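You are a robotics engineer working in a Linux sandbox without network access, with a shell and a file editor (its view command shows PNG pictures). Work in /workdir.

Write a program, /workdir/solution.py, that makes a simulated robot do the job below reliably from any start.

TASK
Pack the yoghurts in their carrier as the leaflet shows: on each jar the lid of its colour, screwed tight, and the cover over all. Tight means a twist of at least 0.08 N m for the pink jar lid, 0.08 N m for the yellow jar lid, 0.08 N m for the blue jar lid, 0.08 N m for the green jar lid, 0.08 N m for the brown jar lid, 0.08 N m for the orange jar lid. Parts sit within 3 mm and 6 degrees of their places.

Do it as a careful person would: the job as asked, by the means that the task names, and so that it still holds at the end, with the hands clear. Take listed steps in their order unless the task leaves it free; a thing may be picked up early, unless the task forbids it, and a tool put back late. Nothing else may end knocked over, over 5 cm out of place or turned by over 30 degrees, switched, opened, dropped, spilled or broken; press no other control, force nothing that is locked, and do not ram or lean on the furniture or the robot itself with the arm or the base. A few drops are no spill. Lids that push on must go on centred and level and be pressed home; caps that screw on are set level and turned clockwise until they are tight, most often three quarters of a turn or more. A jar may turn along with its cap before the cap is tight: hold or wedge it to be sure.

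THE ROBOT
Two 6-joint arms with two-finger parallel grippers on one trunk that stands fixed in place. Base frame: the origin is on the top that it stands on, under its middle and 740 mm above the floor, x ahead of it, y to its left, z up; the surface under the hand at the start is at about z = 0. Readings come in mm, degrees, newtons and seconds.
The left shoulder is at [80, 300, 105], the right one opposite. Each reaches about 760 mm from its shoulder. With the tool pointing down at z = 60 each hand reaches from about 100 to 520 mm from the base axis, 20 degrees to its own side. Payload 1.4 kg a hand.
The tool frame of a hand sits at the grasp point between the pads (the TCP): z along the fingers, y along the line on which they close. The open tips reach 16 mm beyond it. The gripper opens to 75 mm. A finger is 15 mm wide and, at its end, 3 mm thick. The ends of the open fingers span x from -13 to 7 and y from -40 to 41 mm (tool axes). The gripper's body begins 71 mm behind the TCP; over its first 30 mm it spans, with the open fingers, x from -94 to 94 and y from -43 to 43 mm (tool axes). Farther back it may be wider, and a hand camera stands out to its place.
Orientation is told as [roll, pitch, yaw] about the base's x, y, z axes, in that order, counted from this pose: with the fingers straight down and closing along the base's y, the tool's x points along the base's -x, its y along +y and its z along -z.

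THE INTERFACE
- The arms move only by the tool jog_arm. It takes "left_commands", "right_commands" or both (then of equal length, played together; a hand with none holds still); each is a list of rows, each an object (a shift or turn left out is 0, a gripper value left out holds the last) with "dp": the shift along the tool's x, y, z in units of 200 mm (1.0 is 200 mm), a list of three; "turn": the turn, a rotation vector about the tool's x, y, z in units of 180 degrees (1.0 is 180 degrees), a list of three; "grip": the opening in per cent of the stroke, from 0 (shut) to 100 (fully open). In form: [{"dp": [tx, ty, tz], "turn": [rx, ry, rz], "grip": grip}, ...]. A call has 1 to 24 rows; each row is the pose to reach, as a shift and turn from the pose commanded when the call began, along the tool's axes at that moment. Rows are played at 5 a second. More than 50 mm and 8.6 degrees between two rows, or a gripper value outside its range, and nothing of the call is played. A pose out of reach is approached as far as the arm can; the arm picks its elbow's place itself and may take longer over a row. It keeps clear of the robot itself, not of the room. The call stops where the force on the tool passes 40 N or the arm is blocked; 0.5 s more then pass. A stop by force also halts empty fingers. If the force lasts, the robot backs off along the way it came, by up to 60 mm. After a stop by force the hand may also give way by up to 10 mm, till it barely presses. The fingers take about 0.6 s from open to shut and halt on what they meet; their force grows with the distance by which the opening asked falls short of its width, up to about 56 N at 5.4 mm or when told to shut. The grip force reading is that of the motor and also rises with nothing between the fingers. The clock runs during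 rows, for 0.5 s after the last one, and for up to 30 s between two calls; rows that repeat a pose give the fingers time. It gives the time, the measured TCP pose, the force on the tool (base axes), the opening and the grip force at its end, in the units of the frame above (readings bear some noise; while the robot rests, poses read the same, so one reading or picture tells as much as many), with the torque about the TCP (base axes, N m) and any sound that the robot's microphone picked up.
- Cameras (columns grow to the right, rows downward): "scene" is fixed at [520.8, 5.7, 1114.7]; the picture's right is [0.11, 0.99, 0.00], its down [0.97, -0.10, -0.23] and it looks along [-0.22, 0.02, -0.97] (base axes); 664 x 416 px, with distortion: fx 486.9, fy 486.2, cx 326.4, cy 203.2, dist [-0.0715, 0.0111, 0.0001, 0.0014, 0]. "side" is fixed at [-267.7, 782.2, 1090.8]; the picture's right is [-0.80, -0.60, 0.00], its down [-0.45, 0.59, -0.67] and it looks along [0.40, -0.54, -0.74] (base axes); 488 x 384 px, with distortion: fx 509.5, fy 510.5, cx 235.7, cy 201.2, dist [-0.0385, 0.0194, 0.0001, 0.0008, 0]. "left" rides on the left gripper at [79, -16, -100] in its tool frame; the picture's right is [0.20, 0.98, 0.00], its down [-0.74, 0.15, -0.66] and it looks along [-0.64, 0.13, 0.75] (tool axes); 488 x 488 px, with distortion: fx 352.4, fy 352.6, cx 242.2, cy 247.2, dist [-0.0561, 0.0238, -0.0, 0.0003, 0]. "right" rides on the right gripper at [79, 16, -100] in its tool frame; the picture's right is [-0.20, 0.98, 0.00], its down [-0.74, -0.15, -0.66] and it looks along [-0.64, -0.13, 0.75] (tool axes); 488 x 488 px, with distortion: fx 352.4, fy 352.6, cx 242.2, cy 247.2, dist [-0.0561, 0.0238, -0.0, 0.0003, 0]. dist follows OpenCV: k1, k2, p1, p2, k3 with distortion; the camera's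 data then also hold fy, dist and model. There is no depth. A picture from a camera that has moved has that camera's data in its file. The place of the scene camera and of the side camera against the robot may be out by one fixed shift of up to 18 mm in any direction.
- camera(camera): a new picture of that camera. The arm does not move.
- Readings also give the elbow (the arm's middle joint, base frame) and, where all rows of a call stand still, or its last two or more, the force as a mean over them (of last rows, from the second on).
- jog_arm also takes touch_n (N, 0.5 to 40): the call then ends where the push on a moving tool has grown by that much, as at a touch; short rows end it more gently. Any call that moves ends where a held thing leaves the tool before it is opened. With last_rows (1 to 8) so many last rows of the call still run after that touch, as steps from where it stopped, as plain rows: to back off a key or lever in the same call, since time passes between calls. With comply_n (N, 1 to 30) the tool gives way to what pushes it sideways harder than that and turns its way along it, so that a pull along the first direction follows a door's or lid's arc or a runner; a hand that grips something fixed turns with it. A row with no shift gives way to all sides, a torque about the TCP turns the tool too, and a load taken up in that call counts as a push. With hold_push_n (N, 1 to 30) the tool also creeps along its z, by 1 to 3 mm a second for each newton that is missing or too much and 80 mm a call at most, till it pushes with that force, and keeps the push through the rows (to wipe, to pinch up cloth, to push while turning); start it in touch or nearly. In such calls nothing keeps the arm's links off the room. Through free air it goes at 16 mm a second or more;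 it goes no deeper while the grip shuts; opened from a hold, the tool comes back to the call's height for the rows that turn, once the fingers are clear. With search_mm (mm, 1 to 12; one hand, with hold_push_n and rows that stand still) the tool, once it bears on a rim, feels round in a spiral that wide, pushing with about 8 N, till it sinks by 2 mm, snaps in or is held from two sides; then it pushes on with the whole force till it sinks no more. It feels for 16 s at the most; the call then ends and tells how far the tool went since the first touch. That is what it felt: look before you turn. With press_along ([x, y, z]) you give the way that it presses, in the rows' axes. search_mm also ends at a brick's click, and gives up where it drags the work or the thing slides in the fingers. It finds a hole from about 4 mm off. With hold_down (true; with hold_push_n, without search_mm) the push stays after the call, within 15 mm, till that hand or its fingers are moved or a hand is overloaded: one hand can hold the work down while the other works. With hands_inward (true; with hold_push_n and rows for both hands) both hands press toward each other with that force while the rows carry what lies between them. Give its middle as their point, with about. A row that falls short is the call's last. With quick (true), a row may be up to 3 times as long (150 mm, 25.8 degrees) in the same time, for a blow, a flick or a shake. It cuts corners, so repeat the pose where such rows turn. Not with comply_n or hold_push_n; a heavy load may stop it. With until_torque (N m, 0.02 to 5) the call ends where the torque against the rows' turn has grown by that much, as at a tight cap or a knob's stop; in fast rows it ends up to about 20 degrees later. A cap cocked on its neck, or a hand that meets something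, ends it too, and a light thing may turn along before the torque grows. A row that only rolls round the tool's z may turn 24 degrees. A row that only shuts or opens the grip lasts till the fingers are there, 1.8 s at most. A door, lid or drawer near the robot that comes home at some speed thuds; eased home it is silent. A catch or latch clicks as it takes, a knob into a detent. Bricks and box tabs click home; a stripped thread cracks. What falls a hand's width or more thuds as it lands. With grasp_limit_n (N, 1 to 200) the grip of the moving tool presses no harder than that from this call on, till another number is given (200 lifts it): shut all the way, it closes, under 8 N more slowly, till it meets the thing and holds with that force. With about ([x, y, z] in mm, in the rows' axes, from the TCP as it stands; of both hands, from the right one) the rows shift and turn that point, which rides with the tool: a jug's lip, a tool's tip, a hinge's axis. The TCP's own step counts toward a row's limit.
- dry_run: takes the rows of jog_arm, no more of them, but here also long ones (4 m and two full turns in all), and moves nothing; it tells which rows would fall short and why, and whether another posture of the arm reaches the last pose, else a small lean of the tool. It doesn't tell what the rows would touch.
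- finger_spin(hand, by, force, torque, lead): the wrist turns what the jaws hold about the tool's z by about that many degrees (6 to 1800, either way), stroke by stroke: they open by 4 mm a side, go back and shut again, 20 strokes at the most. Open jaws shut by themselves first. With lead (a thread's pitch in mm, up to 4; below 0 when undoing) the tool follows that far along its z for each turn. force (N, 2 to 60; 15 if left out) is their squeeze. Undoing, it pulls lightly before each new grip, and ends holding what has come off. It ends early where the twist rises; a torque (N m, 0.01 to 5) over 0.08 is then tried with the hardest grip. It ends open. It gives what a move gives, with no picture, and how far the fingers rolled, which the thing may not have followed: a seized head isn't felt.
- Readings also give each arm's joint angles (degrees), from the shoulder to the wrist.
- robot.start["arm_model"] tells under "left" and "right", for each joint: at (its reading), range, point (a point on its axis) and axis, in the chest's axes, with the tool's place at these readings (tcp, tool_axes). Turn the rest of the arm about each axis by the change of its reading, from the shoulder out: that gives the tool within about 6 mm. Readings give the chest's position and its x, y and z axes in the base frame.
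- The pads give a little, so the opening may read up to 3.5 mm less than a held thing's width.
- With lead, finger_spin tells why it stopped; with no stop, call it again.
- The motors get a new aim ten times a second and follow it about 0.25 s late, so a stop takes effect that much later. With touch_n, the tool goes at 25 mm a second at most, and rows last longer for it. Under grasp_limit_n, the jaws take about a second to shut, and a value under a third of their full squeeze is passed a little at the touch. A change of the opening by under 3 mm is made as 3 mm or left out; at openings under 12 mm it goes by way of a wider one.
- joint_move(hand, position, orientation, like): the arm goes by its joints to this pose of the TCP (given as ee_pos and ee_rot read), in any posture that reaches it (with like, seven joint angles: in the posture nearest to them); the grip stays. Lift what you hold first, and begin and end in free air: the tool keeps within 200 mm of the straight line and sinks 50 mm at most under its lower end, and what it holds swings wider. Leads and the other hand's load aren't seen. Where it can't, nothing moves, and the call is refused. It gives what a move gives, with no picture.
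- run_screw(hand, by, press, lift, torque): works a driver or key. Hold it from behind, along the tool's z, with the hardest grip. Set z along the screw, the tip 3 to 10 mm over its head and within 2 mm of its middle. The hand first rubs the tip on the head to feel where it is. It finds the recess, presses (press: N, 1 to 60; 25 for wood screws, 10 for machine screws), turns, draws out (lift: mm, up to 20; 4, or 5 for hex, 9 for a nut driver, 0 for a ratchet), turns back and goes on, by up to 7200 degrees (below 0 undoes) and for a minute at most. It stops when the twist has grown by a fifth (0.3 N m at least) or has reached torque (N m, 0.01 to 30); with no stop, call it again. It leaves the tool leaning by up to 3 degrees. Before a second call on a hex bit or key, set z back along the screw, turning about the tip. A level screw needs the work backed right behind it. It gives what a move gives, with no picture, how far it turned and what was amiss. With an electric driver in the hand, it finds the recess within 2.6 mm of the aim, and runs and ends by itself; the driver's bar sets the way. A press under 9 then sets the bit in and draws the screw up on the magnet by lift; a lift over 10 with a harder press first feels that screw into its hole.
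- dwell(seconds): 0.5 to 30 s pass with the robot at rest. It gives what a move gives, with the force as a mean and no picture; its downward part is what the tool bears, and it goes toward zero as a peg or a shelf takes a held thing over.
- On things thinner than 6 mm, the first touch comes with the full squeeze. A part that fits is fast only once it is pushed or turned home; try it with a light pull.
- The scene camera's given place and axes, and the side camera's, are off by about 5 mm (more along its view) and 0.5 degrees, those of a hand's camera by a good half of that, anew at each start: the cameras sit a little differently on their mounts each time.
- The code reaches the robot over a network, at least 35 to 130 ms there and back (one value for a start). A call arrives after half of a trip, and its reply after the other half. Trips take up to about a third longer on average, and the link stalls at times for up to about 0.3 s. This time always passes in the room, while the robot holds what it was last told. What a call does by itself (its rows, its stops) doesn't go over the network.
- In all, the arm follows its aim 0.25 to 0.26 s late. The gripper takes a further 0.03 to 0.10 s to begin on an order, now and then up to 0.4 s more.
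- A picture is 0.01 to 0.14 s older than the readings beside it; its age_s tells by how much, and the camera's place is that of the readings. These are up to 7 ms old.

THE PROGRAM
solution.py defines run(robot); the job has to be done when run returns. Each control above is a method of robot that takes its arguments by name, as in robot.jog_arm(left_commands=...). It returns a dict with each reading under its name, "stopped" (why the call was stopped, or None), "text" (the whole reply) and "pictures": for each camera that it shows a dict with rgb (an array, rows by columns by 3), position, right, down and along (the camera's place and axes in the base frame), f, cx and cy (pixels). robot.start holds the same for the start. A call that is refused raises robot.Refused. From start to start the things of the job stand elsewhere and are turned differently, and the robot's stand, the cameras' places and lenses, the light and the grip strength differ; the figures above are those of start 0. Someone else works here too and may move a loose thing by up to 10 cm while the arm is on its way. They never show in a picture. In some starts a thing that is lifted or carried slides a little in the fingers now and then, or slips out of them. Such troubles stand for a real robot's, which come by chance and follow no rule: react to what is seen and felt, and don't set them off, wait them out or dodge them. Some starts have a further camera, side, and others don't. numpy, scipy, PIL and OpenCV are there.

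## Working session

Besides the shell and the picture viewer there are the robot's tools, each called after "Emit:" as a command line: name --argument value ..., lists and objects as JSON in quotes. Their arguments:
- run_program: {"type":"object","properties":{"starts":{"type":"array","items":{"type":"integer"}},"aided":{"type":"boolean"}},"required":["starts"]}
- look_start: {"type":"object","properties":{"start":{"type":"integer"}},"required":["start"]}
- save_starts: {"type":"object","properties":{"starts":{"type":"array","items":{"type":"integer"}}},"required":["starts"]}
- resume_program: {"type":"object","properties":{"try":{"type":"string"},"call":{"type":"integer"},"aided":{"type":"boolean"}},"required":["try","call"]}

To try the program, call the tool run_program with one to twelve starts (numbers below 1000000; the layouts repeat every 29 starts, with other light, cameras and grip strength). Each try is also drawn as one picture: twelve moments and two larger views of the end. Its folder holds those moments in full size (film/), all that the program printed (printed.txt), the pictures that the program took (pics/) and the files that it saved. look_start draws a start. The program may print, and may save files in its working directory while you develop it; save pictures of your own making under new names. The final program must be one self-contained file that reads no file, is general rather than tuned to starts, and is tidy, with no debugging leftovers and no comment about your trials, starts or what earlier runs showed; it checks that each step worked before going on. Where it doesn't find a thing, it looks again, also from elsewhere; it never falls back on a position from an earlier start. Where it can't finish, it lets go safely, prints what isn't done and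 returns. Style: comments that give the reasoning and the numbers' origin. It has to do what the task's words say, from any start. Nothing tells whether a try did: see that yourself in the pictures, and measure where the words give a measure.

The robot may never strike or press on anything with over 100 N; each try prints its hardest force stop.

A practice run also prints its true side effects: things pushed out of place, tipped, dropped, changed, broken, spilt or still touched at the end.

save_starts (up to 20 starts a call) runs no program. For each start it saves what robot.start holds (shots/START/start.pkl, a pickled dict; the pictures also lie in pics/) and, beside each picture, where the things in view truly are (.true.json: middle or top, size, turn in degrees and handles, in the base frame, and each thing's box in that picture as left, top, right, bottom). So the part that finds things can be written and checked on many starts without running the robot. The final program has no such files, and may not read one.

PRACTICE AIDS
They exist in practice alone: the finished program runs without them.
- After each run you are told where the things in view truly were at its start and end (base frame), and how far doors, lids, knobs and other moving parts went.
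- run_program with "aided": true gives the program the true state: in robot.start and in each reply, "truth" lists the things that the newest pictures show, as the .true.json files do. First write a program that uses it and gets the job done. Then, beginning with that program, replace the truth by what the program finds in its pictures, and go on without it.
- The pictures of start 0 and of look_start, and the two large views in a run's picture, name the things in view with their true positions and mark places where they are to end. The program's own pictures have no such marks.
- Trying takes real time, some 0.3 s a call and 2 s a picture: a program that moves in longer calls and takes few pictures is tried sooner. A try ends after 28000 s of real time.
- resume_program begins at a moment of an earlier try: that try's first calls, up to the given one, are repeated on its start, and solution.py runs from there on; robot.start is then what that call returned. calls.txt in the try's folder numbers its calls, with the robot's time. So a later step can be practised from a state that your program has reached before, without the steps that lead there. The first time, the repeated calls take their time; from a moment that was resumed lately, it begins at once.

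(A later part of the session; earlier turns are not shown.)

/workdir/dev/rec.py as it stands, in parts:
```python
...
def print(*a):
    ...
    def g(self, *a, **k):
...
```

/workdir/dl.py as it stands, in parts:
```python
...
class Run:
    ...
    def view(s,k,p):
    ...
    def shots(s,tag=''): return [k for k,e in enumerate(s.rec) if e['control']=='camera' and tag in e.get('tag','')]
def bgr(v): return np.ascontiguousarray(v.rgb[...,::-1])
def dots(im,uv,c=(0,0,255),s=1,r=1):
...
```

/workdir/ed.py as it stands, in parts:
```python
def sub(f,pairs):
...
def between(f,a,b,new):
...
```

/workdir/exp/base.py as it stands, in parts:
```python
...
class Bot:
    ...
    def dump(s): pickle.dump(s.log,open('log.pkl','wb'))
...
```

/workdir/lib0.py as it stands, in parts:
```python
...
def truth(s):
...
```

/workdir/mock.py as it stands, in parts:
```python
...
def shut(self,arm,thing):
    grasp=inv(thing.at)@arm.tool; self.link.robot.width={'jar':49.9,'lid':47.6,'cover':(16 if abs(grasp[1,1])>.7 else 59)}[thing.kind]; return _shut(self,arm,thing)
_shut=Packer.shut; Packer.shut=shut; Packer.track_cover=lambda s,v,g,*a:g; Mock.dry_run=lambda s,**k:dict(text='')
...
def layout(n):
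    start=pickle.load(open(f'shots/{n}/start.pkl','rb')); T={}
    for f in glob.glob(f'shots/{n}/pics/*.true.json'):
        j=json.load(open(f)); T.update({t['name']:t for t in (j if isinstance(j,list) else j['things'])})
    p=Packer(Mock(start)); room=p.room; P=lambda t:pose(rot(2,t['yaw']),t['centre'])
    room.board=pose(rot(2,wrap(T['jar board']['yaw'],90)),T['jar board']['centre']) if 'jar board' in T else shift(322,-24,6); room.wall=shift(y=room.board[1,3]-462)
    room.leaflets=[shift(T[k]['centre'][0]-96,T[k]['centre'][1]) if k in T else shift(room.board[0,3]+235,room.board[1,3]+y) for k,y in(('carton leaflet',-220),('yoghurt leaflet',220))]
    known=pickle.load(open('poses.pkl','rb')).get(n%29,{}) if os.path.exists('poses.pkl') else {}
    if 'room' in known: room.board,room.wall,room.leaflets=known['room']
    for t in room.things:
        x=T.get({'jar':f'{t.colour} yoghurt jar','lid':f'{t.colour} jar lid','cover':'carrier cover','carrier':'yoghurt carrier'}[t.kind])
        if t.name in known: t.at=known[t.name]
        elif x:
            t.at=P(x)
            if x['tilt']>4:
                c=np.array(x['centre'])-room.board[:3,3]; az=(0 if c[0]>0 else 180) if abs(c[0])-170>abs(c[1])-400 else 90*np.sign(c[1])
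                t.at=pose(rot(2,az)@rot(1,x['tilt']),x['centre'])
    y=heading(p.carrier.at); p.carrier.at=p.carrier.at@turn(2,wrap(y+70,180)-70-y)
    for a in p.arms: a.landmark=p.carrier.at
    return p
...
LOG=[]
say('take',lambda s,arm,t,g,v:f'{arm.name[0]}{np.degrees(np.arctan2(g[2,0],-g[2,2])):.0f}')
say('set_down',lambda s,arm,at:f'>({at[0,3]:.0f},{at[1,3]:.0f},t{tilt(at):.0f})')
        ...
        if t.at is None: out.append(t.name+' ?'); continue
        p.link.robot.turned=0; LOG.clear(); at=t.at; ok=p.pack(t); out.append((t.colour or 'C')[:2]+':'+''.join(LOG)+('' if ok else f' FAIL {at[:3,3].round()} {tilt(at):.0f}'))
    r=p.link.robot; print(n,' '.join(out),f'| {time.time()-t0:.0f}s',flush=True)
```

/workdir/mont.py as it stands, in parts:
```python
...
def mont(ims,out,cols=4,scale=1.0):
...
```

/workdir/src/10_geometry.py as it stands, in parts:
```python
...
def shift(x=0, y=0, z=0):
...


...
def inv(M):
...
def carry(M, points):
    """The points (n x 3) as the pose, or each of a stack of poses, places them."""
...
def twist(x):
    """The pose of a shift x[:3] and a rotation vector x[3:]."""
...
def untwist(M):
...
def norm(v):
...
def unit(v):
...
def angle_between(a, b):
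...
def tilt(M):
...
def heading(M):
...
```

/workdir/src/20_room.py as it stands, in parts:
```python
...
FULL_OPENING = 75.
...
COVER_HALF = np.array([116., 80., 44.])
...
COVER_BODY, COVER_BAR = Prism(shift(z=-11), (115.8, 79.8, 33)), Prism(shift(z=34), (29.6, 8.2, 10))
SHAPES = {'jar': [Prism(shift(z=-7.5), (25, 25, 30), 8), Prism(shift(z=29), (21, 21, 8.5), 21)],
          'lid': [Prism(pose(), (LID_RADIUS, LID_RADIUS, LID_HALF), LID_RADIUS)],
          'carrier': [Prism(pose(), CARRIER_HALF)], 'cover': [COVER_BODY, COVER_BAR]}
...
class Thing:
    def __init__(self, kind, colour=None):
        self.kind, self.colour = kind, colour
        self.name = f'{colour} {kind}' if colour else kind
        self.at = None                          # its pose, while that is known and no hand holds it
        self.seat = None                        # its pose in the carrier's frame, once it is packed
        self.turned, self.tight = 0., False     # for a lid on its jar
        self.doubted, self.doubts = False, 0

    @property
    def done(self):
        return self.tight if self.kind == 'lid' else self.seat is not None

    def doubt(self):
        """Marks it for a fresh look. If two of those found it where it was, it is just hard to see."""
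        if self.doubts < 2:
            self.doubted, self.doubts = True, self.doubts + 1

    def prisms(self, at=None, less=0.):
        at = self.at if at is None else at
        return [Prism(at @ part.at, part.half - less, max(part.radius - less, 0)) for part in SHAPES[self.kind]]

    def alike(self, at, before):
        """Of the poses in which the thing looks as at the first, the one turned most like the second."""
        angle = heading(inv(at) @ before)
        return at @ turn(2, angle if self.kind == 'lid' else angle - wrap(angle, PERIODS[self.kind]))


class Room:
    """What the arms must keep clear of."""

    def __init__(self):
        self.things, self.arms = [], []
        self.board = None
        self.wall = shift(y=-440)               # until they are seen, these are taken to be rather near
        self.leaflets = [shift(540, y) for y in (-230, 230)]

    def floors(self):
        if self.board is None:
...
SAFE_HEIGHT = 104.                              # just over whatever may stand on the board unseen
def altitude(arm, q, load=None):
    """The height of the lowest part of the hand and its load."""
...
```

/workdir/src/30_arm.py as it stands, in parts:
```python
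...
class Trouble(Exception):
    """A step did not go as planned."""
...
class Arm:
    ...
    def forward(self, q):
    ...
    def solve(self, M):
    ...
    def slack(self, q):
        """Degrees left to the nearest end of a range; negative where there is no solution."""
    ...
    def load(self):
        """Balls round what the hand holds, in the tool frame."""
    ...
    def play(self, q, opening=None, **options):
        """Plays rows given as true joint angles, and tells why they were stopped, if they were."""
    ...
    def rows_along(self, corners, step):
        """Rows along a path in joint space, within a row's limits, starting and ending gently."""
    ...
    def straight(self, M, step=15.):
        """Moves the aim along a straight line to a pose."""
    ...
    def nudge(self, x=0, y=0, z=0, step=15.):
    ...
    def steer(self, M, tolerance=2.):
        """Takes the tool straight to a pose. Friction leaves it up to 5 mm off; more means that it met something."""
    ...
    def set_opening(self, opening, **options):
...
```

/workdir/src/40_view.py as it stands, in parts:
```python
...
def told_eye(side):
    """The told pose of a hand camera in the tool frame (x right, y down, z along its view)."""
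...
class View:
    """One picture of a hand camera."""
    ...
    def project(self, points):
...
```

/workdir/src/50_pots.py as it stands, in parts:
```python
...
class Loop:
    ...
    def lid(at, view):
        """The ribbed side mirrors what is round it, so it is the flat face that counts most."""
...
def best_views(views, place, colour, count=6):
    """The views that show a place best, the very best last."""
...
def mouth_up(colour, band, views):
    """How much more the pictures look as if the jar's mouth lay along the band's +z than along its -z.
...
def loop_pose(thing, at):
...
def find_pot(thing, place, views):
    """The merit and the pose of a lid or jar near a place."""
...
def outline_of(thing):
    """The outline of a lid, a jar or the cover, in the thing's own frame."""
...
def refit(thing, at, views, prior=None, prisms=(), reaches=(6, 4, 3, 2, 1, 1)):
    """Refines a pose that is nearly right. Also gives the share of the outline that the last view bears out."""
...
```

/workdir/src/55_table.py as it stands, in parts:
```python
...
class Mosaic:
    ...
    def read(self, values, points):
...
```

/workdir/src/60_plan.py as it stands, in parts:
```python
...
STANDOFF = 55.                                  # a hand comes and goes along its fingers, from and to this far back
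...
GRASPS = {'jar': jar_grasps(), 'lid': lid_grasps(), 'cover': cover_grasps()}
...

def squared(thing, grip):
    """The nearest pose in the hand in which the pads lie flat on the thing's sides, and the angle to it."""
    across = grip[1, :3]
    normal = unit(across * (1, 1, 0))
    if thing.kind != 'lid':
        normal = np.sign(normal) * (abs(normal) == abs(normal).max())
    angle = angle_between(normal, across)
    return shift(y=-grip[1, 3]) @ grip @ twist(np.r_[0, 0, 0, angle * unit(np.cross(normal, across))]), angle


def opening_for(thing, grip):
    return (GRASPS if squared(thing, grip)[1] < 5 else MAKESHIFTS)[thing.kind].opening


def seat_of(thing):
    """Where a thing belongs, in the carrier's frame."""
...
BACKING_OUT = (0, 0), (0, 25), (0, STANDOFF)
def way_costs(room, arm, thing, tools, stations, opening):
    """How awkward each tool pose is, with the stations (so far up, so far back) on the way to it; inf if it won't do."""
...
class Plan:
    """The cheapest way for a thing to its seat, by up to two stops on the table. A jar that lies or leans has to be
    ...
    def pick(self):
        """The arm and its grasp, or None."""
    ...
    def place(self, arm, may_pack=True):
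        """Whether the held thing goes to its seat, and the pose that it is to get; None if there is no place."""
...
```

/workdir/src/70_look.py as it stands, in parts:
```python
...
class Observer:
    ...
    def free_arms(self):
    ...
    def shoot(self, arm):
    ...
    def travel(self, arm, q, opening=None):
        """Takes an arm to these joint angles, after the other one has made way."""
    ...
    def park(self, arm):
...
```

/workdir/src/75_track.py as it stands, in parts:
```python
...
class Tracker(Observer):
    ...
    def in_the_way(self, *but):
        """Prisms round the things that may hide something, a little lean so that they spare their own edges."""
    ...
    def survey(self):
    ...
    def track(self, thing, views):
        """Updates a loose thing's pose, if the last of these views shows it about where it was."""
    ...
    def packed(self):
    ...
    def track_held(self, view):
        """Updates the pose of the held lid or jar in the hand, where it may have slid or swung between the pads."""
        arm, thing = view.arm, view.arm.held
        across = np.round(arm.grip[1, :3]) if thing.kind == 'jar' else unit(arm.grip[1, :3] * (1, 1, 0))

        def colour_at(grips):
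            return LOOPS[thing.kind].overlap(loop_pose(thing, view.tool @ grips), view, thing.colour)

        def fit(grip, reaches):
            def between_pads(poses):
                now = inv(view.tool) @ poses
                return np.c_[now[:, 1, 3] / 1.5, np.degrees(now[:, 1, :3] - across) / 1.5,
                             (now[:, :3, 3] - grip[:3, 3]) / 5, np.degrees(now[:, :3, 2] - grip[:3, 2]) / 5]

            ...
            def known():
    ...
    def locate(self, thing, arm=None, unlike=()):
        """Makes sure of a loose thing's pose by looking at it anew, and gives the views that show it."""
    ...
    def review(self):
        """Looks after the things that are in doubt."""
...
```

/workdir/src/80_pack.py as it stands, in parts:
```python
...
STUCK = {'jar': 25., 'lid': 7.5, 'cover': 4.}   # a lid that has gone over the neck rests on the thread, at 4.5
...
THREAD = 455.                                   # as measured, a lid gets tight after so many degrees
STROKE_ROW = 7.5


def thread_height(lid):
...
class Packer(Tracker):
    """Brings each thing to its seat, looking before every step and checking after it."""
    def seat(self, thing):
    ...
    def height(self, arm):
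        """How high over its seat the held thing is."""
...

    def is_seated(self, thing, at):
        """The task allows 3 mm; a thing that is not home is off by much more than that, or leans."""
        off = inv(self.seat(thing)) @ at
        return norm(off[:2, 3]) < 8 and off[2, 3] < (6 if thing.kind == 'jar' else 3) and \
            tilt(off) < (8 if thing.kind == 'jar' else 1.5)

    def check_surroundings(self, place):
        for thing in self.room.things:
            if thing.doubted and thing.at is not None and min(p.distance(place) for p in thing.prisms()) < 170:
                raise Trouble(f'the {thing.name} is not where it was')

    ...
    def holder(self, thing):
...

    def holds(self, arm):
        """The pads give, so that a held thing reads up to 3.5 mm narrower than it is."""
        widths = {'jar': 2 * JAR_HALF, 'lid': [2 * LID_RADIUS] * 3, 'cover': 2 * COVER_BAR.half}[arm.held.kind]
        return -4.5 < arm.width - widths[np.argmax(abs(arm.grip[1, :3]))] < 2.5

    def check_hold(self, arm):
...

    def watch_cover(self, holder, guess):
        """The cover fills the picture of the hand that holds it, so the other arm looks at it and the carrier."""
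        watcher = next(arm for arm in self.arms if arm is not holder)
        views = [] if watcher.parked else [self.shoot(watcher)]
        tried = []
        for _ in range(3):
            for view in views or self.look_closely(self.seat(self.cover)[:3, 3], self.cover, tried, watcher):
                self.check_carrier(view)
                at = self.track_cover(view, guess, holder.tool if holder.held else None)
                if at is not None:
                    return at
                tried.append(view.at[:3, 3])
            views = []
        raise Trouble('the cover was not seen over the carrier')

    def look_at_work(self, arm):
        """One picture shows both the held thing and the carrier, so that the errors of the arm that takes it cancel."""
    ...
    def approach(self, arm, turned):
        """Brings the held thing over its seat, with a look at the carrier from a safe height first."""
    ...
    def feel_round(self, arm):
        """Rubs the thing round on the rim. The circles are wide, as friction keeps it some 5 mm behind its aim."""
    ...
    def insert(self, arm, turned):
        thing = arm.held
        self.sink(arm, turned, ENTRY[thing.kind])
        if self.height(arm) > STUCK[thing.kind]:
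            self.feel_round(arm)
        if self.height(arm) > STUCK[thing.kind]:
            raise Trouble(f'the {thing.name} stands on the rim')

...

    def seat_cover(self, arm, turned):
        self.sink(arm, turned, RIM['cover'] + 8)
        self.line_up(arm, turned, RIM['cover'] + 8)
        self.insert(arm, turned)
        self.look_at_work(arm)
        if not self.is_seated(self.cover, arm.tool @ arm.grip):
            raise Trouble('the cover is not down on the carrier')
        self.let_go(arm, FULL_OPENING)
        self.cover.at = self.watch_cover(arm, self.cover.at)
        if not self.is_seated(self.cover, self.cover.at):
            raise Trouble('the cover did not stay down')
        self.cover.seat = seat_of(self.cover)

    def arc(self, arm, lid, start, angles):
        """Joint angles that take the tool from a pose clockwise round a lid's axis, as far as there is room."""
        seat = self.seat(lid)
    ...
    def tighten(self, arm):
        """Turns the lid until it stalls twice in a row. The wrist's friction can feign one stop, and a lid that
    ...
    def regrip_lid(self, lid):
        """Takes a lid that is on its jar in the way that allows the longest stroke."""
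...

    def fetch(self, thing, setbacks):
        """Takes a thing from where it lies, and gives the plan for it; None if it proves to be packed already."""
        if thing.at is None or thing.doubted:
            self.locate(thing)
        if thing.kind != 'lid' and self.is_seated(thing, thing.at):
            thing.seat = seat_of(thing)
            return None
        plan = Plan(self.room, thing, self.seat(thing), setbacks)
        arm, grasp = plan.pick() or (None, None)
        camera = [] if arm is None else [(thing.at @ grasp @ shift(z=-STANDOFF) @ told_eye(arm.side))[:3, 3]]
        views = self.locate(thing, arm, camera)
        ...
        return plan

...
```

```bash
cd /workdir && python3 - <<'E'
from ed import *
s=open('src/60_plan.py').read(); i=s.index('def squared'); j=s.index('def opening_for'); open('src/60_plan.py','w').write(s[:i]+s[j:])
sub('src/60_plan.py',[("squared(thing, grip)[1] < 5","thing.askew(grip) < 5")])
sub('src/20_room.py',[('''

class Room:''','''
    def side_held(self, grip):
        """The normal of the side that is most like the closing line; grip is the thing's pose in the tool frame."""
        normal = unit(grip[1, :3] * (1, 1, 0))
        return normal if self.kind == 'lid' else np.sign(normal) * (np.arange(3) == np.argmax(abs(normal)))

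    def askew(self, grip):
        return angle_between(self.side_held(grip), grip[1, :3])

    def squared(self, grip):
        """The nearest pose in the hand in which the pads lie flat on the thing's sides."""
        axis = unit(np.cross(self.side_held(grip), grip[1, :3]))
        return shift(y=-grip[1, 3]) @ grip @ twist(np.r_[0, 0, 0, self.askew(grip) * axis])


class Room:''')])
sub('src/30_arm.py',[('''    @property
    def has_cover(self):''','''    @property
    def holds_squarely(self):
        """The pads give, so that a held thing reads up to 3.5 mm narrower than it is."""
        half = COVER_BAR.half if self.has_cover else SHAPES[self.held.kind][0].half
        return -4.5 < self.width - 2 * half[np.argmax(abs(self.held.side_held(self.grip)))] < 2.5

    @property
    def has_cover(self):''')])
sub('src/75_track.py',[("""        across = np.round(arm.grip[1, :3]) if thing.kind == 'jar' else unit(arm.grip[1, :3] * (1, 1, 0))
""","""        across, play = (thing.side_held(arm.grip), 1.5) if arm.holds_squarely else (arm.grip[1, :3], 8)
"""),("np.degrees(now[:, 1, :3] - across) / 1.5,","np.degrees(now[:, 1, :3] - across) / play,")])
between('src/80_pack.py','    def holds(self, arm):','    def watch_cover','''    def check_hold(self, arm, squarely=True):
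        """A thing that was taken askew, or has slid to its neck, can still be carried and set down."""
        thing = arm.held
        if arm.width < EMPTY:
            raise Trouble(f'the {thing.name} is not in the hand')
        if not arm.holds_squarely and squarely:
            raise Trouble(f'the {thing.name} is not held squarely')
        if arm.holds_squarely and thing.askew(arm.grip) > 4:
            arm.grip = thing.squared(arm.grip)

    def release(self, arm, opening):
        thing, at = arm.held, arm.tool @ arm.grip
        arm.set_opening(opening)
        arm.held, thing.at = None, at

    def shut(self, arm, thing):
        grip = inv(arm.tool) @ thing.at
        arm.set_opening(0, grasp_limit_n=GRASPS[thing.kind].force)
        arm.held, arm.grip, thing.at = thing, shift(y=-grip[1, 3]) @ grip, None         # shutting has centred it
        if not arm.holds_squarely and (thing.askew(grip) < 5 or arm.width < 44):
            self.release(arm, opening_for(thing, grip))
            thing.doubted = thing.seat is None
            raise Trouble(f'the fingers did not shut on the {thing.name} as they should')
        self.check_hold(arm, False)

    def grasp(self, arm, thing, grasp):
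        """Takes the hand from the standoff to its grasp and shuts it there."""
        tool = thing.at @ grasp
        if np.isinf(way_costs(self.room, arm, thing, tool[None], BACKING_OUT[:2], opening_for(thing, inv(grasp)))[0]):
            raise Trouble(f'the way to the {thing.name} is not free')
        arm.steer(tool)
        self.shut(arm, thing)

    def take(self, arm, thing, grasp, views):
        self.travel(arm, arm.solve(thing.at @ grasp @ shift(z=-STANDOFF)), opening_for(thing, inv(grasp)))
        for leeway in 10, 5:
            before, views = thing.at, views + [self.shoot(arm)]
            if not self.track(thing, views) or norm((thing.at - before)[:3, 3]) > leeway:
                thing.doubt()
            self.check_surroundings(before[:3, 3])
            arm.steer(thing.at @ grasp @ shift(z=-30), 4)
        self.grasp(arm, thing, grasp)
        if thing is self.cover:
            arm.nudge(z=50, step=8)
        else:
            arm.nudge(z=12, step=6)
            arm.straight(arm.forward(arm.q_aim) @ shift(z=12 - STANDOFF))
        self.look_at_load(arm)

    def look_at_load(self, arm):
        self.check_hold(arm, False)
        if not arm.has_cover:
            self.track_held(self.shoot(arm))

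    def let_go(self, arm, opening):
        """Eases the strain in the soft arm first, or the hand would jump as it opens."""
        arm.held.doubts = 0
        arm.straight(arm.tool)
        self.release(arm, opening)
        arm.straight(arm.tool @ shift(z=-STANDOFF))

    def set_down(self, arm, at):
        thing = arm.held
        self.travel(arm, arm.solve(shift(z=8) @ at @ inv(arm.grip) @ shift(z=10 - STANDOFF)))
        self.look_at_load(arm)
        self.check_surroundings(at[:3, 3])
        arm.steer(shift(z=14) @ at @ inv(arm.grip))
        arm.nudge(z=-24 if thing.kind == 'jar' else -20, step=5)        # a jar's weight has to leave the arm too
        self.let_go(arm, opening_for(thing, arm.grip))
        thing.at = at

''')
between('src/80_pack.py','    def seat_cover','    def arc','''    def seat_cover(self, arm, turned):
        self.insert(arm, turned)
        self.look_at_work(arm)
        if not self.is_seated(self.cover, arm.tool @ arm.grip):
            self.feel_round(arm)
            self.look_at_work(arm)
        if not self.is_seated(self.cover, arm.tool @ arm.grip):
            raise Trouble('the cover is not down on the carrier')
        self.let_go(arm, FULL_OPENING)
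        self.cover.at = self.watch_cover(arm, self.cover.at)
        if not self.is_seated(self.cover, self.cover.at):
            raise Trouble('the cover did not stay down')
        self.cover.seat = seat_of(self.cover)

''')
between('src/80_pack.py','    def is_seated','    def check_surroundings','''    def is_seated(self, thing, at):
        """A jar that is not home is off by a centimetre or more, and one on its head shows its band that much too
        low. If the cover is not home, a corner of it stands that much too high."""
        off = inv(self.seat(thing)) @ at
        if thing is self.cover:
            return norm(off[:2, 3]) < 7 and off[2, 3] + abs(off[2, :2]) @ COVER_HALF[:2] < 7
        return norm(off[:2, 3]) < 8 and abs(off[2, 3]) < 6 and tilt(off) < 8

''')
sub('src/80_pack.py',[("""        if self.height(arm) > STUCK[thing.kind]:
            raise Trouble(f'the {thing.name} stands on the rim')""","""        if self.height(arm) > STUCK[thing.kind] and not arm.has_cover:
            raise Trouble(f'the {thing.name} stands on the rim')"""),
("STROKE_ROW = 7.5\n","STROKE_ROW = 7.5\nEMPTY = 6.                                      # fingers closer than this hold nothing\n")])
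between('src/80_pack.py','    def fetch',None,'''    def fetch(self, plan):
        """Takes a thing from where it lies, after a look by the arm that is to take it and from another side."""
        thing = plan.thing
        arm, grasp = plan.pick() or (None, None)
        camera = [] if arm is None else [(thing.at @ grasp @ shift(z=-STANDOFF) @ told_eye(arm.side))[:3, 3]]
        views = self.locate(thing, arm, camera)
        choice = plan.pick()
        if choice is not None:
            self.take(choice[0], thing, choice[1], views)
        return choice and choice[0]

    def deliver(self, arm, plan, may_pack):
        thing, choice = arm.held, plan.place(arm, may_pack and arm.holds_squarely)
        if choice is None:
            raise Trouble(f'there is no place for the {thing.name}')
        packs, at = choice
        if not packs:
            return self.set_down(arm, at)
        turned = heading(inv(self.seat(thing)) @ at)
        self.approach(arm, turned)
        {'jar': self.seat_jar, 'lid': self.seat_lid, 'cover': self.seat_cover}[thing.kind](arm, turned)

    def make_room(self, thing, setbacks):
        """Sets aside a loose thing without which this one could be taken."""
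        loose = [other for other in self.room.things if other not in (thing, self.carrier) and other.seat is None
                 and other.at is not None and norm((other.at - thing.at)[:3, 3]) < 260]
        for other in sorted(loose, key=lambda other: norm((other.at - thing.at)[:3, 3])):
            at, other.at = other.at, None
            helps = Plan(self.room, thing, self.seat(thing)).pick()
            other.at = at
            plan = Plan(self.room, other, None, setbacks, thing.at[:3, 3])
            if helps and plan.pick() and self.fetch(plan):
                return self.deliver(self.holder(other), plan, False)
        raise Trouble(f'there is no way to take the {thing.name}')

    def empty_hands(self, setbacks, but=None):
        for arm in self.arms:
            if arm.held not in (None, but):
                self.deliver(arm, Plan(self.room, arm.held, None, setbacks), False)

    def back_off(self, arm):
        """After trouble the hand rises. It first lets go of a lid that is on its thread, which would take the jar
        along, and opens if it has lost its load."""
        thing = arm.held
        if thing and thing.seat is not None:
            self.release(arm, GRASPS[thing.kind].opening)
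        elif thing:
            arm.set_opening(0, grasp_limit_n=GRASPS[thing.kind].force)
            if arm.width < EMPTY:
                self.release(arm, 40)
                thing.at[2, 3], thing.doubted = min(thing.at[2, 3], 60), True
        start, shares = arm.tool, np.array([.3, .6, 1])
        if altitude(arm, arm.q, arm.load()) < SAFE_HEIGHT:
            for up, back in ([(68, 0)] if arm.has_cover else []) + (
                    [(40, 0), (25, 20), (0, 40)] if arm.held else [(0, 45), (20, 25), (30, 0)]):
                q = arm.solve(shift(z=up * shares) @ start @ shift(z=-back * shares))
                if (arm.slack(q) > 0).all():
                    return arm.play(arm.rows_along([arm.q_aim, arm.solve(start), *q], 12))

    def persist(self, step, done, attempts):
        """Repeats a step, which is told the number of setbacks so far, until something is done."""
        setbacks = 0
        for _ in range(attempts):
            if done():
                break
            try:
                step(setbacks)
            except Trouble as trouble:
                print(trouble)
                setbacks += 1
                for arm in self.arms:
                    self.back_off(arm)

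    def advance(self, thing, setbacks):
        """Does whatever comes next on a thing's way into the carrier."""
        self.review()
        self.empty_hands(setbacks, but=thing)
        if thing.seat is not None:
            return self.tighten(self.regrip_lid(thing))
        arm = self.holder(thing)
        if not arm and thing.at is None:
            self.locate(thing)
        if not arm and thing.kind != 'lid' and self.is_seated(thing, thing.at):
            thing.seat = seat_of(thing)
            return
        plan = Plan(self.room, thing, self.seat(thing), setbacks)
        thing.misses = thing.misses + 1 if arm else 0
        arm = arm or self.fetch(plan)
        if not arm:
            return self.make_room(thing, setbacks)
        self.deliver(arm, plan, thing.misses < (6 if arm.has_cover else 3))        # then a fresh grip may help

    def pack(self, thing):
        self.persist(lambda setbacks: self.advance(thing, setbacks), lambda: thing.done, 14)
        self.carrier.doubts = 0

    def pack_all(self):
        """In the leaflet's order: the jars, their lids, the cover. What fails gets a second chance before the next
        stage, as it may be easier once its neighbours are gone."""
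        for stage in self.jars, self.lids:
            for thing in 2 * list(stage.values()):
                if not thing.done and (stage is self.jars or self.jars[thing.colour].done):
                    self.pack(thing)
        if all(lid.done for lid in self.lids.values()):
            self.pack(self.cover)

    def finish(self):
        """Leaves the hands empty and out of the way."""
        self.persist(self.empty_hands, lambda: len(self.free_arms()) == len(self.arms), 6)
        for arm in self.free_arms():
            self.persist(lambda _: self.park(arm), lambda: arm.parked, 3)


def run(robot):
    packer = Packer(robot)
    packer.persist(lambda _: packer.survey(), lambda: packer.room.board is not None, 2)
    if packer.room.board is not None:
        packer.pack_all()
    packer.finish()
    undone = [thing.name for thing in (*packer.jars.values(), *packer.lids.values(), packer.cover) if not thing.done]
    print('Not done: ' + ', '.join(undone) if undone else 'All is packed.')
''')
sub('src/20_room.py',[("        self.doubted, self.doubts = False, 0\n\n","        self.doubted, self.doubts = False, 0\n        self.misses = 0                         # how often it has failed to go in since it was taken\n\n")])
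sub('mock.py',[("ok=p.pack(t);","p.pack(t); ok=t.done;"),("if 'room' in known: room.board,room.wall,room.leaflets=known['room']","if 'room' in known: room.board,room.wall,room.leaflets=known['room']; room.wall=room.wall@shift(y=-14*(room.wall[1,3]>-442))"),
("f'{arm.name[0]}{np.degrees(np.arctan2(g[2,0],-g[2,2])):.0f}'","f'{arm.name[0]}{np.degrees(np.arctan2(np.hypot(*g[:2,2]),-g[2,2])):.0f}'+(f'~{t.askew(inv(g)):.0f}' if t.askew(inv(g))>3 else '')"),
("self.link.robot.width={'jar':49.9,'lid':47.6,'cover':(16 if abs(grasp[1,1])>.7 else 59)}[thing.kind];","self.link.robot.width={'jar':49.9,'lid':47.6,'cover':(16 if abs(grasp[1,1])>.7 else 59)}[thing.kind]+(6 if thing.askew(inv(grasp))>5 else 0);")])
E
(timeout 560 python3 mock.py 0 1 2 4 6 7 8 > o1.txt 2>&1 &) ; timeout 560 python3 mock.py 9 10 11 12 13 14 > o2.txt 2>&1; sleep 20; cat o1.txt o2.txt
```

```text
0 pi:l15 ye:r15 bl:l30 gr:r45 br:r15 or:r0 pi:r40 ye:r30 bl:r20 gr:r40 br:r20 or:r10 C:l30 | 19s
1 pi:l15 ye:r30 bl:l45 gr:r45 br:l15 or:r75~12>(315,-218,t90)r60 pi:l40 ye:r30 bl:r20 gr:r40 br:r40 or:r20 C:l30 | 25s
2 pi:l0 ye:r15 bl:r15 gr:r90~15>(328,-292,t90)r60 br:l45>(252,220,t0)l0 or:r15 pi:l40 ye:r20 bl:r50 gr:l30 br:r20 or:r0>(228,-205,t0)r10 C:l24 | 50s
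4 pi:l0 ye:r90>(265,-218,t90)r60 bl:l15 gr:l45 br:l0 or:l119~12>(290,-205,t90)r60 pi:l20 ye:r40 bl:r16~12>(215,-180,t0)r20 gr:r30 br:r20 or:r10 C:l30 | 47s
6 pi:l0 ye:r30 bl:r15 gr:r45 br:l0 or:r45 pi:r40 ye:l20 bl:r40 gr:l20 br:r20 or:l30 C:l30 | 35s
7 pi:l0 ye:r60>(278,-130,t90)r60 bl:r15 gr:r45 br:l0 or:r15 pi:l30 ye:r20 bl:l20 gr:r30 br:r20 or:r10 C:l24 | 31s
9 pi:l90~12>(328,82,t90)l60 ye:l45 bl:r45 gr:l45 br:l15 or:r45 pi:r0>(165,-55,t0)l30 ye:l30 bl:l40 gr:r50 br:r40 or:r30 C:l30 | 33s
10 pi:l15~15>(252,370,t0)l0 ye:r45 bl:l60 gr:r90>(290,-142,t90)r60 br:l0 or:r15 pi:l30 ye:r30 bl:r10>(428,-168,t0)r20 gr:r30 br:r30 or:r30 C:l24 | 28s
11 pi:l15 ye:r30 bl:l30 gr:r105~32>(252,-255,t90)r60 br:l90>(252,370,t90)l45 or:r0 pi:l50 ye:l20 bl:r20 gr:r30 br:r50 or:r10 C:l30 | 44s
12 pi:l15 ye:r45 bl:r45 gr:r60 br:l30>(252,258,t0)l15 or:r15 pi:r40 ye:r30 bl:r20 gr:r20 br:r20 or:r10 C:l30 | 26s
13 pi:l105>(252,245,t90)l45 ye:r45 bl:l30 gr:r30 br:l75>(252,370,t90)l45 or:r15 pi:r40 ye:r40 bl:r20 gr:r30 br:r20 or:r10 C:l30 | 36s
14 pi:l0 ye:l45 bl:r15 gr:r119~19>(390,-180,t90)r60 br:l0 or:r45 pi:r40 ye:l30 bl:r20 gr:r30 br:r20 or:r20 C:l30 | 39s
```

```bash
cd /workdir && cat o1.txt | tail -1; ps aux --sort=-%cpu | head -5; python3 -m cProfile -s cumtime mock.py 0 2>&1 | head -45 | cut -c1-160
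```

```text
7 pi:l0 ye:r60>(278,-130,t90)r60 bl:r15 gr:r45 br:l0 or:r15 pi:l30 ye:r20 bl:l20 gr:r30 br:r20 or:r10 C:l24 | 31s
USER       PID %CPU %MEM    VSZ   RSS TTY      STAT START   TIME COMMAND
agent     5985 20.0  0.1   7112  4228 ?        R    05:03   0:00 ps aux --sort=-%cpu
root       676  0.6  0.0      0     0 ?        I    00:15   1:58 [kdamond.0]
0 pi:l15 ye:r15 bl:l30 gr:r45 br:r15 or:r0 pi:r40 ye:r30 bl:r20 gr:r40 br:r20 or:r10 C:l30 | 30s
         3341161 function calls (3324896 primitive calls) in 32.855 seconds

   Ordered by: cumulative time

   ncalls  tottime  percall  cumtime  percall filename:lineno(function)
    522/1    0.016    0.000   32.858   32.858 {built-in method builtins.exec}
        1    0.001    0.001   32.858   32.858 mock.py:1(<module>)
       13    0.003    0.000   29.963    2.305 80_pack.py:387(pack)
       13    0.000    0.000   29.960    2.305 80_pack.py:354(persist)
       13    0.001    0.000   29.960    2.305 80_pack.py:368(advance)
      600    1.167    0.002   21.170    0.035 20_room.py:198(clearance)
       13    0.001    0.000   14.750    1.135 80_pack.py:306(deliver)
     1694    6.276    0.004   12.283    0.007 20_room.py:37(gaps)
      122    0.141    0.001   11.518    0.094 60_plan.py:90(way_costs)
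       13    0.003    0.000   10.198    0.784 80_pack.py:295(fetch)
       45    0.003    0.000    9.912    0.220 70_look.py:35(move)
       45    0.015    0.000    8.905    0.198 20_room.py:243(route)
       71    0.009    0.000    8.514    0.120 __init__.py:1(<module>)
       27    0.003    0.000    8.112    0.300 70_look.py:28(travel)
       45    0.163    0.004    7.764    0.173 20_room.py:251(costs)
       39    0.002    0.000    7.157    0.184 60_plan.py:110(seat_costs)
       13    0.001    0.000    6.741    0.519 80_pack.py:150(approach)
       13    0.001    0.000    6.334    0.487 mock.py:54(h)
       13    0.002    0.000    6.320    0.486 80_pack.py:83(take)
        6    0.000    0.000    5.099    0.850 80_pack.py:274(seat_lid)
       13    0.007    0.001    5.004    0.385 60_plan.py:151(__init__)
        6    0.007    0.001    4.776    0.796 80_pack.py:251(tighten)
       26    0.002    0.000    3.857    0.148 60_plan.py:200(pick)
      235    0.028    0.000    3.856    0.016 30_arm.py:140(play)
       26    0.004    0.000    3.776    0.145 60_plan.py:188(costs_here)
       52    0.003    0.000    3.772    0.073 60_plan.py:160(costs)
      205    0.001    0.000    3.126    0.015 30_arm.py:166(follow_rows)
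      601    0.061    0.000    2.942    0.005 20_room.py:189(obstacles)
    629/1    0.016    0.000    2.833    2.833 <frozen importlib._bootstrap>:1349(_find_and_load)
    627/1    0.007    0.000    2.833    2.833 <frozen importlib._bootstrap>:1304(_find_and_load_unlocked)
    600/1    0.019    0.000    2.833    2.833 <frozen importlib._bootstrap>:911(_load_unlocked)
    490/1    0.009    0.000    2.832    2.832 <frozen importlib._bootstrap_external>:1017(exec_module)
   1474/3    0.007    0.000    2.832    0.944 <frozen importlib._bootstrap>:480(_call_with_frames_removed)
        1    0.006    0.006    2.821    2.821 dl.py:1(<module>)
      679    0.049    0.000    2.796    0.004 30_arm.py:120(prisms)
    42294    2.685    0.000    2.774    0.000 20_room.py:11(distance)
     4454    0.704    0.000    2.656    0.001 10_geometry.py:54(untwist)
      389    0.004    0.000    2.621    0.007 30_arm.py:23(call)
      299    0.153    0.001    2.602    0.009 mock.py:13(jog_arm)
```

```bash
cd /workdir && cat > mkjars.py <<'E'
from dl import *
S=[]
for d in sorted(glob.glob('runs/015_start*')):
    R=Run('./'+d); k0=R.shots('close')[0]; p=R.at(k0); n=int(d.split('start')[1])
    sv=[R.view(k,p) for k in R.shots('survey')[2:]]
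    for c,t in p.jars.items():
        ks=R.shots('close '+c)
        if not ks or t.at is None: continue
        q=R.at(ks[-1]); T=q.truth[c+' yoghurt jar']; cl=[R.view(k,p) for k in ks]
        bv=best_views(sv,t.at[:3,3],c)
        S.append(dict(n=n,c=c,at=q.jars[c].at,T=T,close=cl,survey=bv,prisms=q.in_the_way(q.jars[c]),board=p.room.board))
    for v in sv+[v for s in S for v in s['close']]: v.stamp=None; v.colours=None; v.arm.link=None
    View.recent.clear()
pickle.dump(S,open('jars.pkl','wb')); print(len(S))
E
time python3 mkjars.py; ls -la jars.pkl; cat o1.txt | tail -1
```

```text
60
-rw-r--r-- 1 agent agent 231466911 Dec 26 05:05 jars.pkl
8 pi:l15 ye:r75>(315,-280,t90)r60 bl:l45 gr:r45 br:l15 or:l30 pi:l20 ye:r21~6>(315,-155,t0)l20 bl:r20 gr:r40 br:r50 or:r10 C:l24 | 34s
real	1m17.507s
user	0m41.743s
sys	0m1.387s
```

```bash
cd /workdir && cat > jl.py <<'E'
from dl import *
S=pickle.load(open('jars.pkl','rb'))
for s in S:
    for v in s['close']+s['survey']: v.stamp=object()
def crop(v,at,c,half=75,size=240,mark=True):
    im=bgr(v); u=v.project(at[None,:3,3])[0]; d=norm(at[:3,3]-v.at[:3,3]); h=half*v.focal[0]/d; k=size/(2*h)
    M=np.array([[k,0,size/2-k*u[0]],[0,k,size/2-k*u[1]]]); im=cv2.warpAffine(im,M,(size,size),flags=cv2.INTER_CUBIC)
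    f=lambda P:v.project(P)*k+M[:,2]
    if mark:
        for e in outline_of(Thing('jar',c))(at,v):
            if len(e.points): dots(im,f(carry(at,e.points)),(0,0,255),1,.7)
        dots(im,f(carry(at,np.array([[0,0,37.5]]))),(255,0,0),1,3)
    return im
E
cat > a21.py <<'E'
from jl import *
ims=[]
for i,s in enumerate(S):
    t=Thing('jar',s['c']); w,at=find_pot(t,s['at'][:3,3],s['close']); s['fit']=at
    at1,sh=refit(t,s['at'],s['close'][:1],None,s['prisms'])
    T=s['T']
    print(i,s['n'],s['c'],T['centre'],T['tilt'],'survey tilt',round(tilt(s['at'])),'close merit',round(w,2),None if at is None else ((at[:3,3]-T['centre']).round(),round(tilt(at)),untwist(inv(s['at'])@t.alike(at,s['at']))[3:].round()),'share1',round(sh,2),
      ('mouth',[round(mouth_up(s['c'],loop_pose(t,at),vs),3) for vs in (s['close'][:1],s['close'][1:],s['survey'])]) if T['tilt']>65 and at is not None else '')
    if T['tilt']>65 or w<.5:
        for v in s['close']:
            im=crop(v,s['at'] if at is None else at,s['c'],60); cv2.putText(im,f"{i} {s['n']} {s['c']}",(2,14),0,.5,(0,0,255),1); ims.append(im)
mont(ims,'m209.png',8)
E
time python3 a21.py
```

```text
0 1 pink [234.0, 358.0, 50.0] 0 survey tilt 0 close merit 0.6 (array([-5., -3.,  3.]), 1, array([1., 1., 2.])) share1 0.84 
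1 1 yellow [454.0, -226.0, 50.0] 0 survey tilt 0 close merit 0.63 (array([-2.,  1., -3.]), 1, array([ 0.,  1., -1.])) share1 0.87 
2 1 blue [254.0, 263.0, 50.0] 0 survey tilt 1 close merit 0.48 (array([-5., -2.,  1.]), 4, array([ 1.,  3., -1.])) share1 0.42 
3 1 green [348.0, -172.0, 50.0] 0 survey tilt 1 close merit 0.59 (array([-2.,  1., -2.]), 1, array([0., 1., 0.])) share1 0.81 
4 1 brown [158.0, 214.0, 38.0] 0 survey tilt 0 close merit 0.71 (array([-4.,  0.,  6.]), 1, array([0., 1., 1.])) share1 0.82 
5 1 orange [377.0, -411.0, 41.0] 54 survey tilt 53 close merit 0.67 (array([-1., -1., -1.]), 53, array([0., 1., 0.])) share1 0.81 
6 10 pink [167.0, 311.0, 38.0] 0 survey tilt 0 close merit 0.64 (array([-4., -1.,  6.]), 1, array([0., 1., 1.])) share1 0.78 
7 10 yellow [444.0, -230.0, 50.0] 0 survey tilt 4 close merit 0.5 (array([-4.,  0., -4.]), 2, array([-1., -2.,  1.])) share1 0.77 
8 10 blue [139.0, 436.0, 25.0] 90 survey tilt 92 close merit 0.69 (array([-2., -0.,  3.]), 91, array([178.,  -3.,  -1.])) share1 0.9 ('mouth', [np.float64(0.071), np.float64(0.074), np.float64(0.022)])
9 10 green [586.0, -159.0, 39.0] 59 survey tilt 59 close merit 0.73 (array([-3., -2., -1.]), 59, array([-0.,  0., -0.])) share1 0.85 
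10 10 brown [291.0, 252.0, 50.0] 0 survey tilt 1 close merit 0.64 (array([-1., -3., -0.]), 1, array([ 0.,  1., -0.])) share1 0.8 
11 10 orange [442.0, -148.0, 50.0] 0 survey tilt 0 close merit 0.59 (array([-4.,  2.,  0.]), 1, array([ 0., -0., -0.])) share1 0.77 
12 11 pink [71.0, 109.0, 38.0] 0 survey tilt 0 close merit 0 None share1 0.12 
13 11 yellow [451.0, -141.0, 50.0] 0 survey tilt 0 close merit 0.64 (array([ 0., -4., -3.]), 2, array([1., 1., 0.])) share1 0.68 
14 11 blue [247.0, 236.0, 50.0] 0 survey tilt 1 close merit 0.57 (array([-3., -2., -2.]), 1, array([-1.,  0.,  0.])) share1 0.37 
15 11 green [484.0, -411.0, 41.0] 51 survey tilt 51 close merit 0.74 (array([-2., -5., -1.]), 52, array([ -1.,   0., -33.])) share1 0.79 
16 11 brown [144.0, 421.0, 25.0] 90 survey tilt 91 close merit 0.69 (array([-3., -2., -2.]), 89, array([2., 1., 1.])) share1 0.31 ('mouth', [np.float64(0.082), np.float64(0.074), np.float64(0.007)])
17 11 orange [372.0, -264.0, 50.0] 0 survey tilt 1 close merit 0.53 (array([-1., -3., -1.]), 1, array([1., 1., 0.])) share1 0.75 
18 13 pink [136.0, 51.0, 25.0] 90 survey tilt 89 close merit 0.71 (array([-1.,  2.,  5.]), 90, array([-0., -1., -1.])) share1 0.88 ('mouth', [np.float64(0.083), np.float64(0.105), np.float64(0.058)])
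19 13 yellow [525.0, -228.0, 50.0] 0 survey tilt 2 close merit 0.59 (array([-2., -2., -6.]), 1, array([ 0., -1.,  2.])) share1 0.85 
20 13 blue [238.0, 423.0, 50.0] 0 survey tilt 0 close merit 0.57 (array([-2., -1., -0.]), 0, array([ 0.,  0., -0.])) share1 0.7 
21 13 green [484.0, -357.0, 50.0] 0 survey tilt 1 close merit 0.69 (array([-3., -4., -4.]), 1, array([-1., -1., -1.])) share1 0.84 
22 13 brown [135.0, 165.0, 25.0] 90 survey tilt 89 close merit 0.77 (array([-1., -1.,  2.]), 89, array([0., 1., 0.])) share1 0.91 ('mouth', [np.float64(0.099), np.float64(0.06), np.float64(0.042)])
23 13 orange [446.0, -233.0, 50.0] 0 survey tilt 4 close merit 0.71 (array([-2., -1., -3.]), 1, array([ 1., -2.,  0.])) share1 0.89 
24 14 pink [219.0, 398.0, 50.0] 0 survey tilt 0 close merit 0.58 (array([-3., -1., -1.]), 2, array([ 1.,  1., -0.])) share1 0.75 
25 14 yellow [545.0, 57.0, 50.0] 0 survey tilt 0 close merit 0.67 (array([-4., -2., -2.]), 1, array([ 0.,  1., -0.])) share1 0.88 
26 14 blue [178.0, 109.0, 38.0] 0 survey tilt 1 close merit 0.61 (array([-3.,  1.,  2.]), 1, array([ 0.,  0., -0.])) share1 0.73 
27 14 green [495.0, -405.0, 25.0] 90 survey tilt 89 close merit 0.72 (array([-1.,  0., -0.]), 89, array([0., 0., 1.])) share1 0.85 ('mouth', [np.float64(0.046), np.float64(0.06), np.float64(0.012)])
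28 14 brown [242.0, 215.0, 50.0] 0 survey tilt 0 close merit 0.56 (array([-3., -1.,  0.]), 1, array([0., 1., 0.])) share1 0.5 
29 14 orange [528.0, -100.0, 50.0] 0 survey tilt 1 close merit 0.69 (array([-2.,  1., -3.]), 1, array([ 1., -0.,  0.])) share1 0.86 
30 2 pink [231.0, 352.0, 50.0] 0 survey tilt 1 close merit 0.54 (array([-4., -0., -2.]), 1, array([ 1.,  0., -0.])) share1 0.63 
31 2 yellow [448.0, -330.0, 50.0] 0 survey tilt 0 close merit 0.65 (array([-3., -1., -3.]), 1, array([-0., -1., -0.])) share1 0.89 
32 2 blue [157.0, 47.0, 38.0] 0 survey tilt 0 close merit 0.6 (array([-4.,  1.,  2.]), 1, array([ 0.,  0., -0.])) share1 0.79 
33 2 green [587.0, -258.0, 45.0] 53 survey tilt 54 close merit 0.71 (array([-5., -3., -2.]), 54, array([-1., -0.,  1.])) share1 0.85 
34 2 brown [158.0, 292.0, 38.0] 0 survey tilt 0 close merit 0.43 (array([-2., -5., 10.]), 3, array([ 1., -2., -1.])) share1 0.86 
35 2 orange [491.0, -141.0, 50.0] 0 survey tilt 1 close merit 0.72 (array([-3., -2., -2.]), 1, array([ 0.,  0., -0.])) share1 0.86 
36 4 pink [232.0, 391.0, 50.0] 0 survey tilt 1 close merit 0.64 (array([-3., -3., -2.]), 1, array([ 1.,  0., -0.])) share1 0.88 
37 4 yellow [585.0, -163.0, 39.0] 60 survey tilt 61 close merit 0.68 (array([-3., -3., -1.]), 61, array([-0.,  0.,  0.])) share1 0.89 
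38 4 blue [223.0, 172.0, 50.0] 0 survey tilt 1 close merit 0.63 (array([-2., -2., -1.]), 1, array([ 0.,  0., -0.])) share1 0.7 
39 4 green [386.0, -139.0, 50.0] 0 survey tilt 1 close merit 0.68 (array([-4., -1., -0.]), 2, array([-0.,  1., -1.])) share1 0.86 
40 4 brown [195.0, 280.0, 50.0] 0 survey tilt 0 close merit 0.54 (array([-3., -0., -3.]), 1, array([ 0.,  1., -0.])) share1 0.66 
41 4 orange [573.0, 152.0, 25.0] 90 survey tilt 90 close merit 0.71 (array([-2., -1.,  0.]), 90, array([-0.,  0.,  1.])) share1 0.91 ('mouth', [np.float64(0.056), np.float64(0.04), np.float64(0.01)])
42 7 pink [207.0, 384.0, 50.0] 0 survey tilt 0 close merit 0.6 (array([-3., -2., -2.]), 1, array([-0.,  1.,  0.])) share1 0.83 
43 7 yellow [571.0, -110.0, 25.0] 90 survey tilt 90 close merit 0.62 (array([-2.,  2.,  2.]), 89, array([ -0., 179.,  -0.])) share1 0.91 ('mouth', [np.float64(0.022), np.float64(0.072), np.float64(0.008)])
44 7 blue [148.0, 64.0, 38.0] 0 survey tilt 0 close merit 0.46 (array([-2., -1.,  2.]), 1, array([0., 1., 0.])) share1 0.55 
45 7 green [406.0, -298.0, 50.0] 0 survey tilt 0 close merit 0.53 (array([-4., -2.,  2.]), 0, array([-1.,  0., -0.])) share1 0.57 
46 7 brown [184.0, 148.0, 50.0] 0 survey tilt 1 close merit 0.66 (array([-2., -3., -1.]), 0, array([-0., -0., -0.])) share1 0.74 
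47 7 orange [453.0, -190.0, 50.0] 0 survey tilt 0 close merit 0.54 (array([-4., -1.,  1.]), 0, array([-0.,  0.,  0.])) share1 0.79 
48 8 pink [224.0, 270.0, 50.0] 0 survey tilt 0 close merit 0.57 (array([-2., -1., -3.]), 1, array([ 0.,  1., -0.])) share1 0.74 
49 8 yellow [589.0, -294.0, 41.0] 52 survey tilt 52 close merit 0.69 (array([-3., -1.,  3.]), 52, array([-0., -0.,  1.])) share1 0.81 
50 8 blue [238.0, 122.0, 50.0] 0 survey tilt 1 close merit 0.53 (array([-4., -2., -1.]), 4, array([-1.,  3., -1.])) share1 0.78 
51 8 green [466.0, -212.0, 50.0] 0 survey tilt 1 close merit 0.6 (array([-4., -2.,  3.]), 1, array([-1., -1.,  0.])) share1 0.77 
52 8 brown [175.0, 193.0, 38.0] 0 survey tilt 0 close merit 0.59 (array([-4., -2., -2.]), 0, array([0., 0., 0.])) share1 0.74 
53 8 orange [523.0, 6.0, 50.0] 0 survey tilt 0 close merit 0.67 (array([-4., -3.,  2.]), 1, array([-0.,  0., -1.])) share1 0.79 
54 9 pink [172.0, 403.0, 25.0] 90 survey tilt 88 close merit 0.65 (array([-6., -4.,  6.]), 89, array([-0., -0., -1.])) share1 0.85 ('mouth', [np.float64(0.114), np.float64(0.074), np.float64(0.075)])
55 9 yellow [520.0, -73.0, 50.0] 0 survey tilt 0 close merit 0.65 (array([-3., -1., -1.]), 1, array([ 0.,  0., -0.])) share1 0.78 
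56 9 blue [261.0, 162.0, 50.0] 0 survey tilt 8 close merit 0.5 (array([-3., -3.,  4.]), 1, array([ 1., -8.,  2.])) share1 0.65 
57 9 green [438.0, -62.0, 50.0] 0 survey tilt 1 close merit 0.6 (array([-7., -3.,  0.]), 0, array([-0.,  0.,  0.])) share1 0.79 
58 9 brown [307.0, 430.0, 50.0] 0 survey tilt 0 close merit 0.59 (array([-5., -2.,  2.]), 1, array([ 0.,  0., -0.])) share1 0.65 
59 9 orange [535.0, -163.0, 50.0] 0 survey tilt 0 close merit 0.69 (array([-3., -2., -5.]), 1, array([ 1.,  1., -0.])) share1 0.86 
real	1m5.844s
user	0m35.510s
sys	0m0.752s
```

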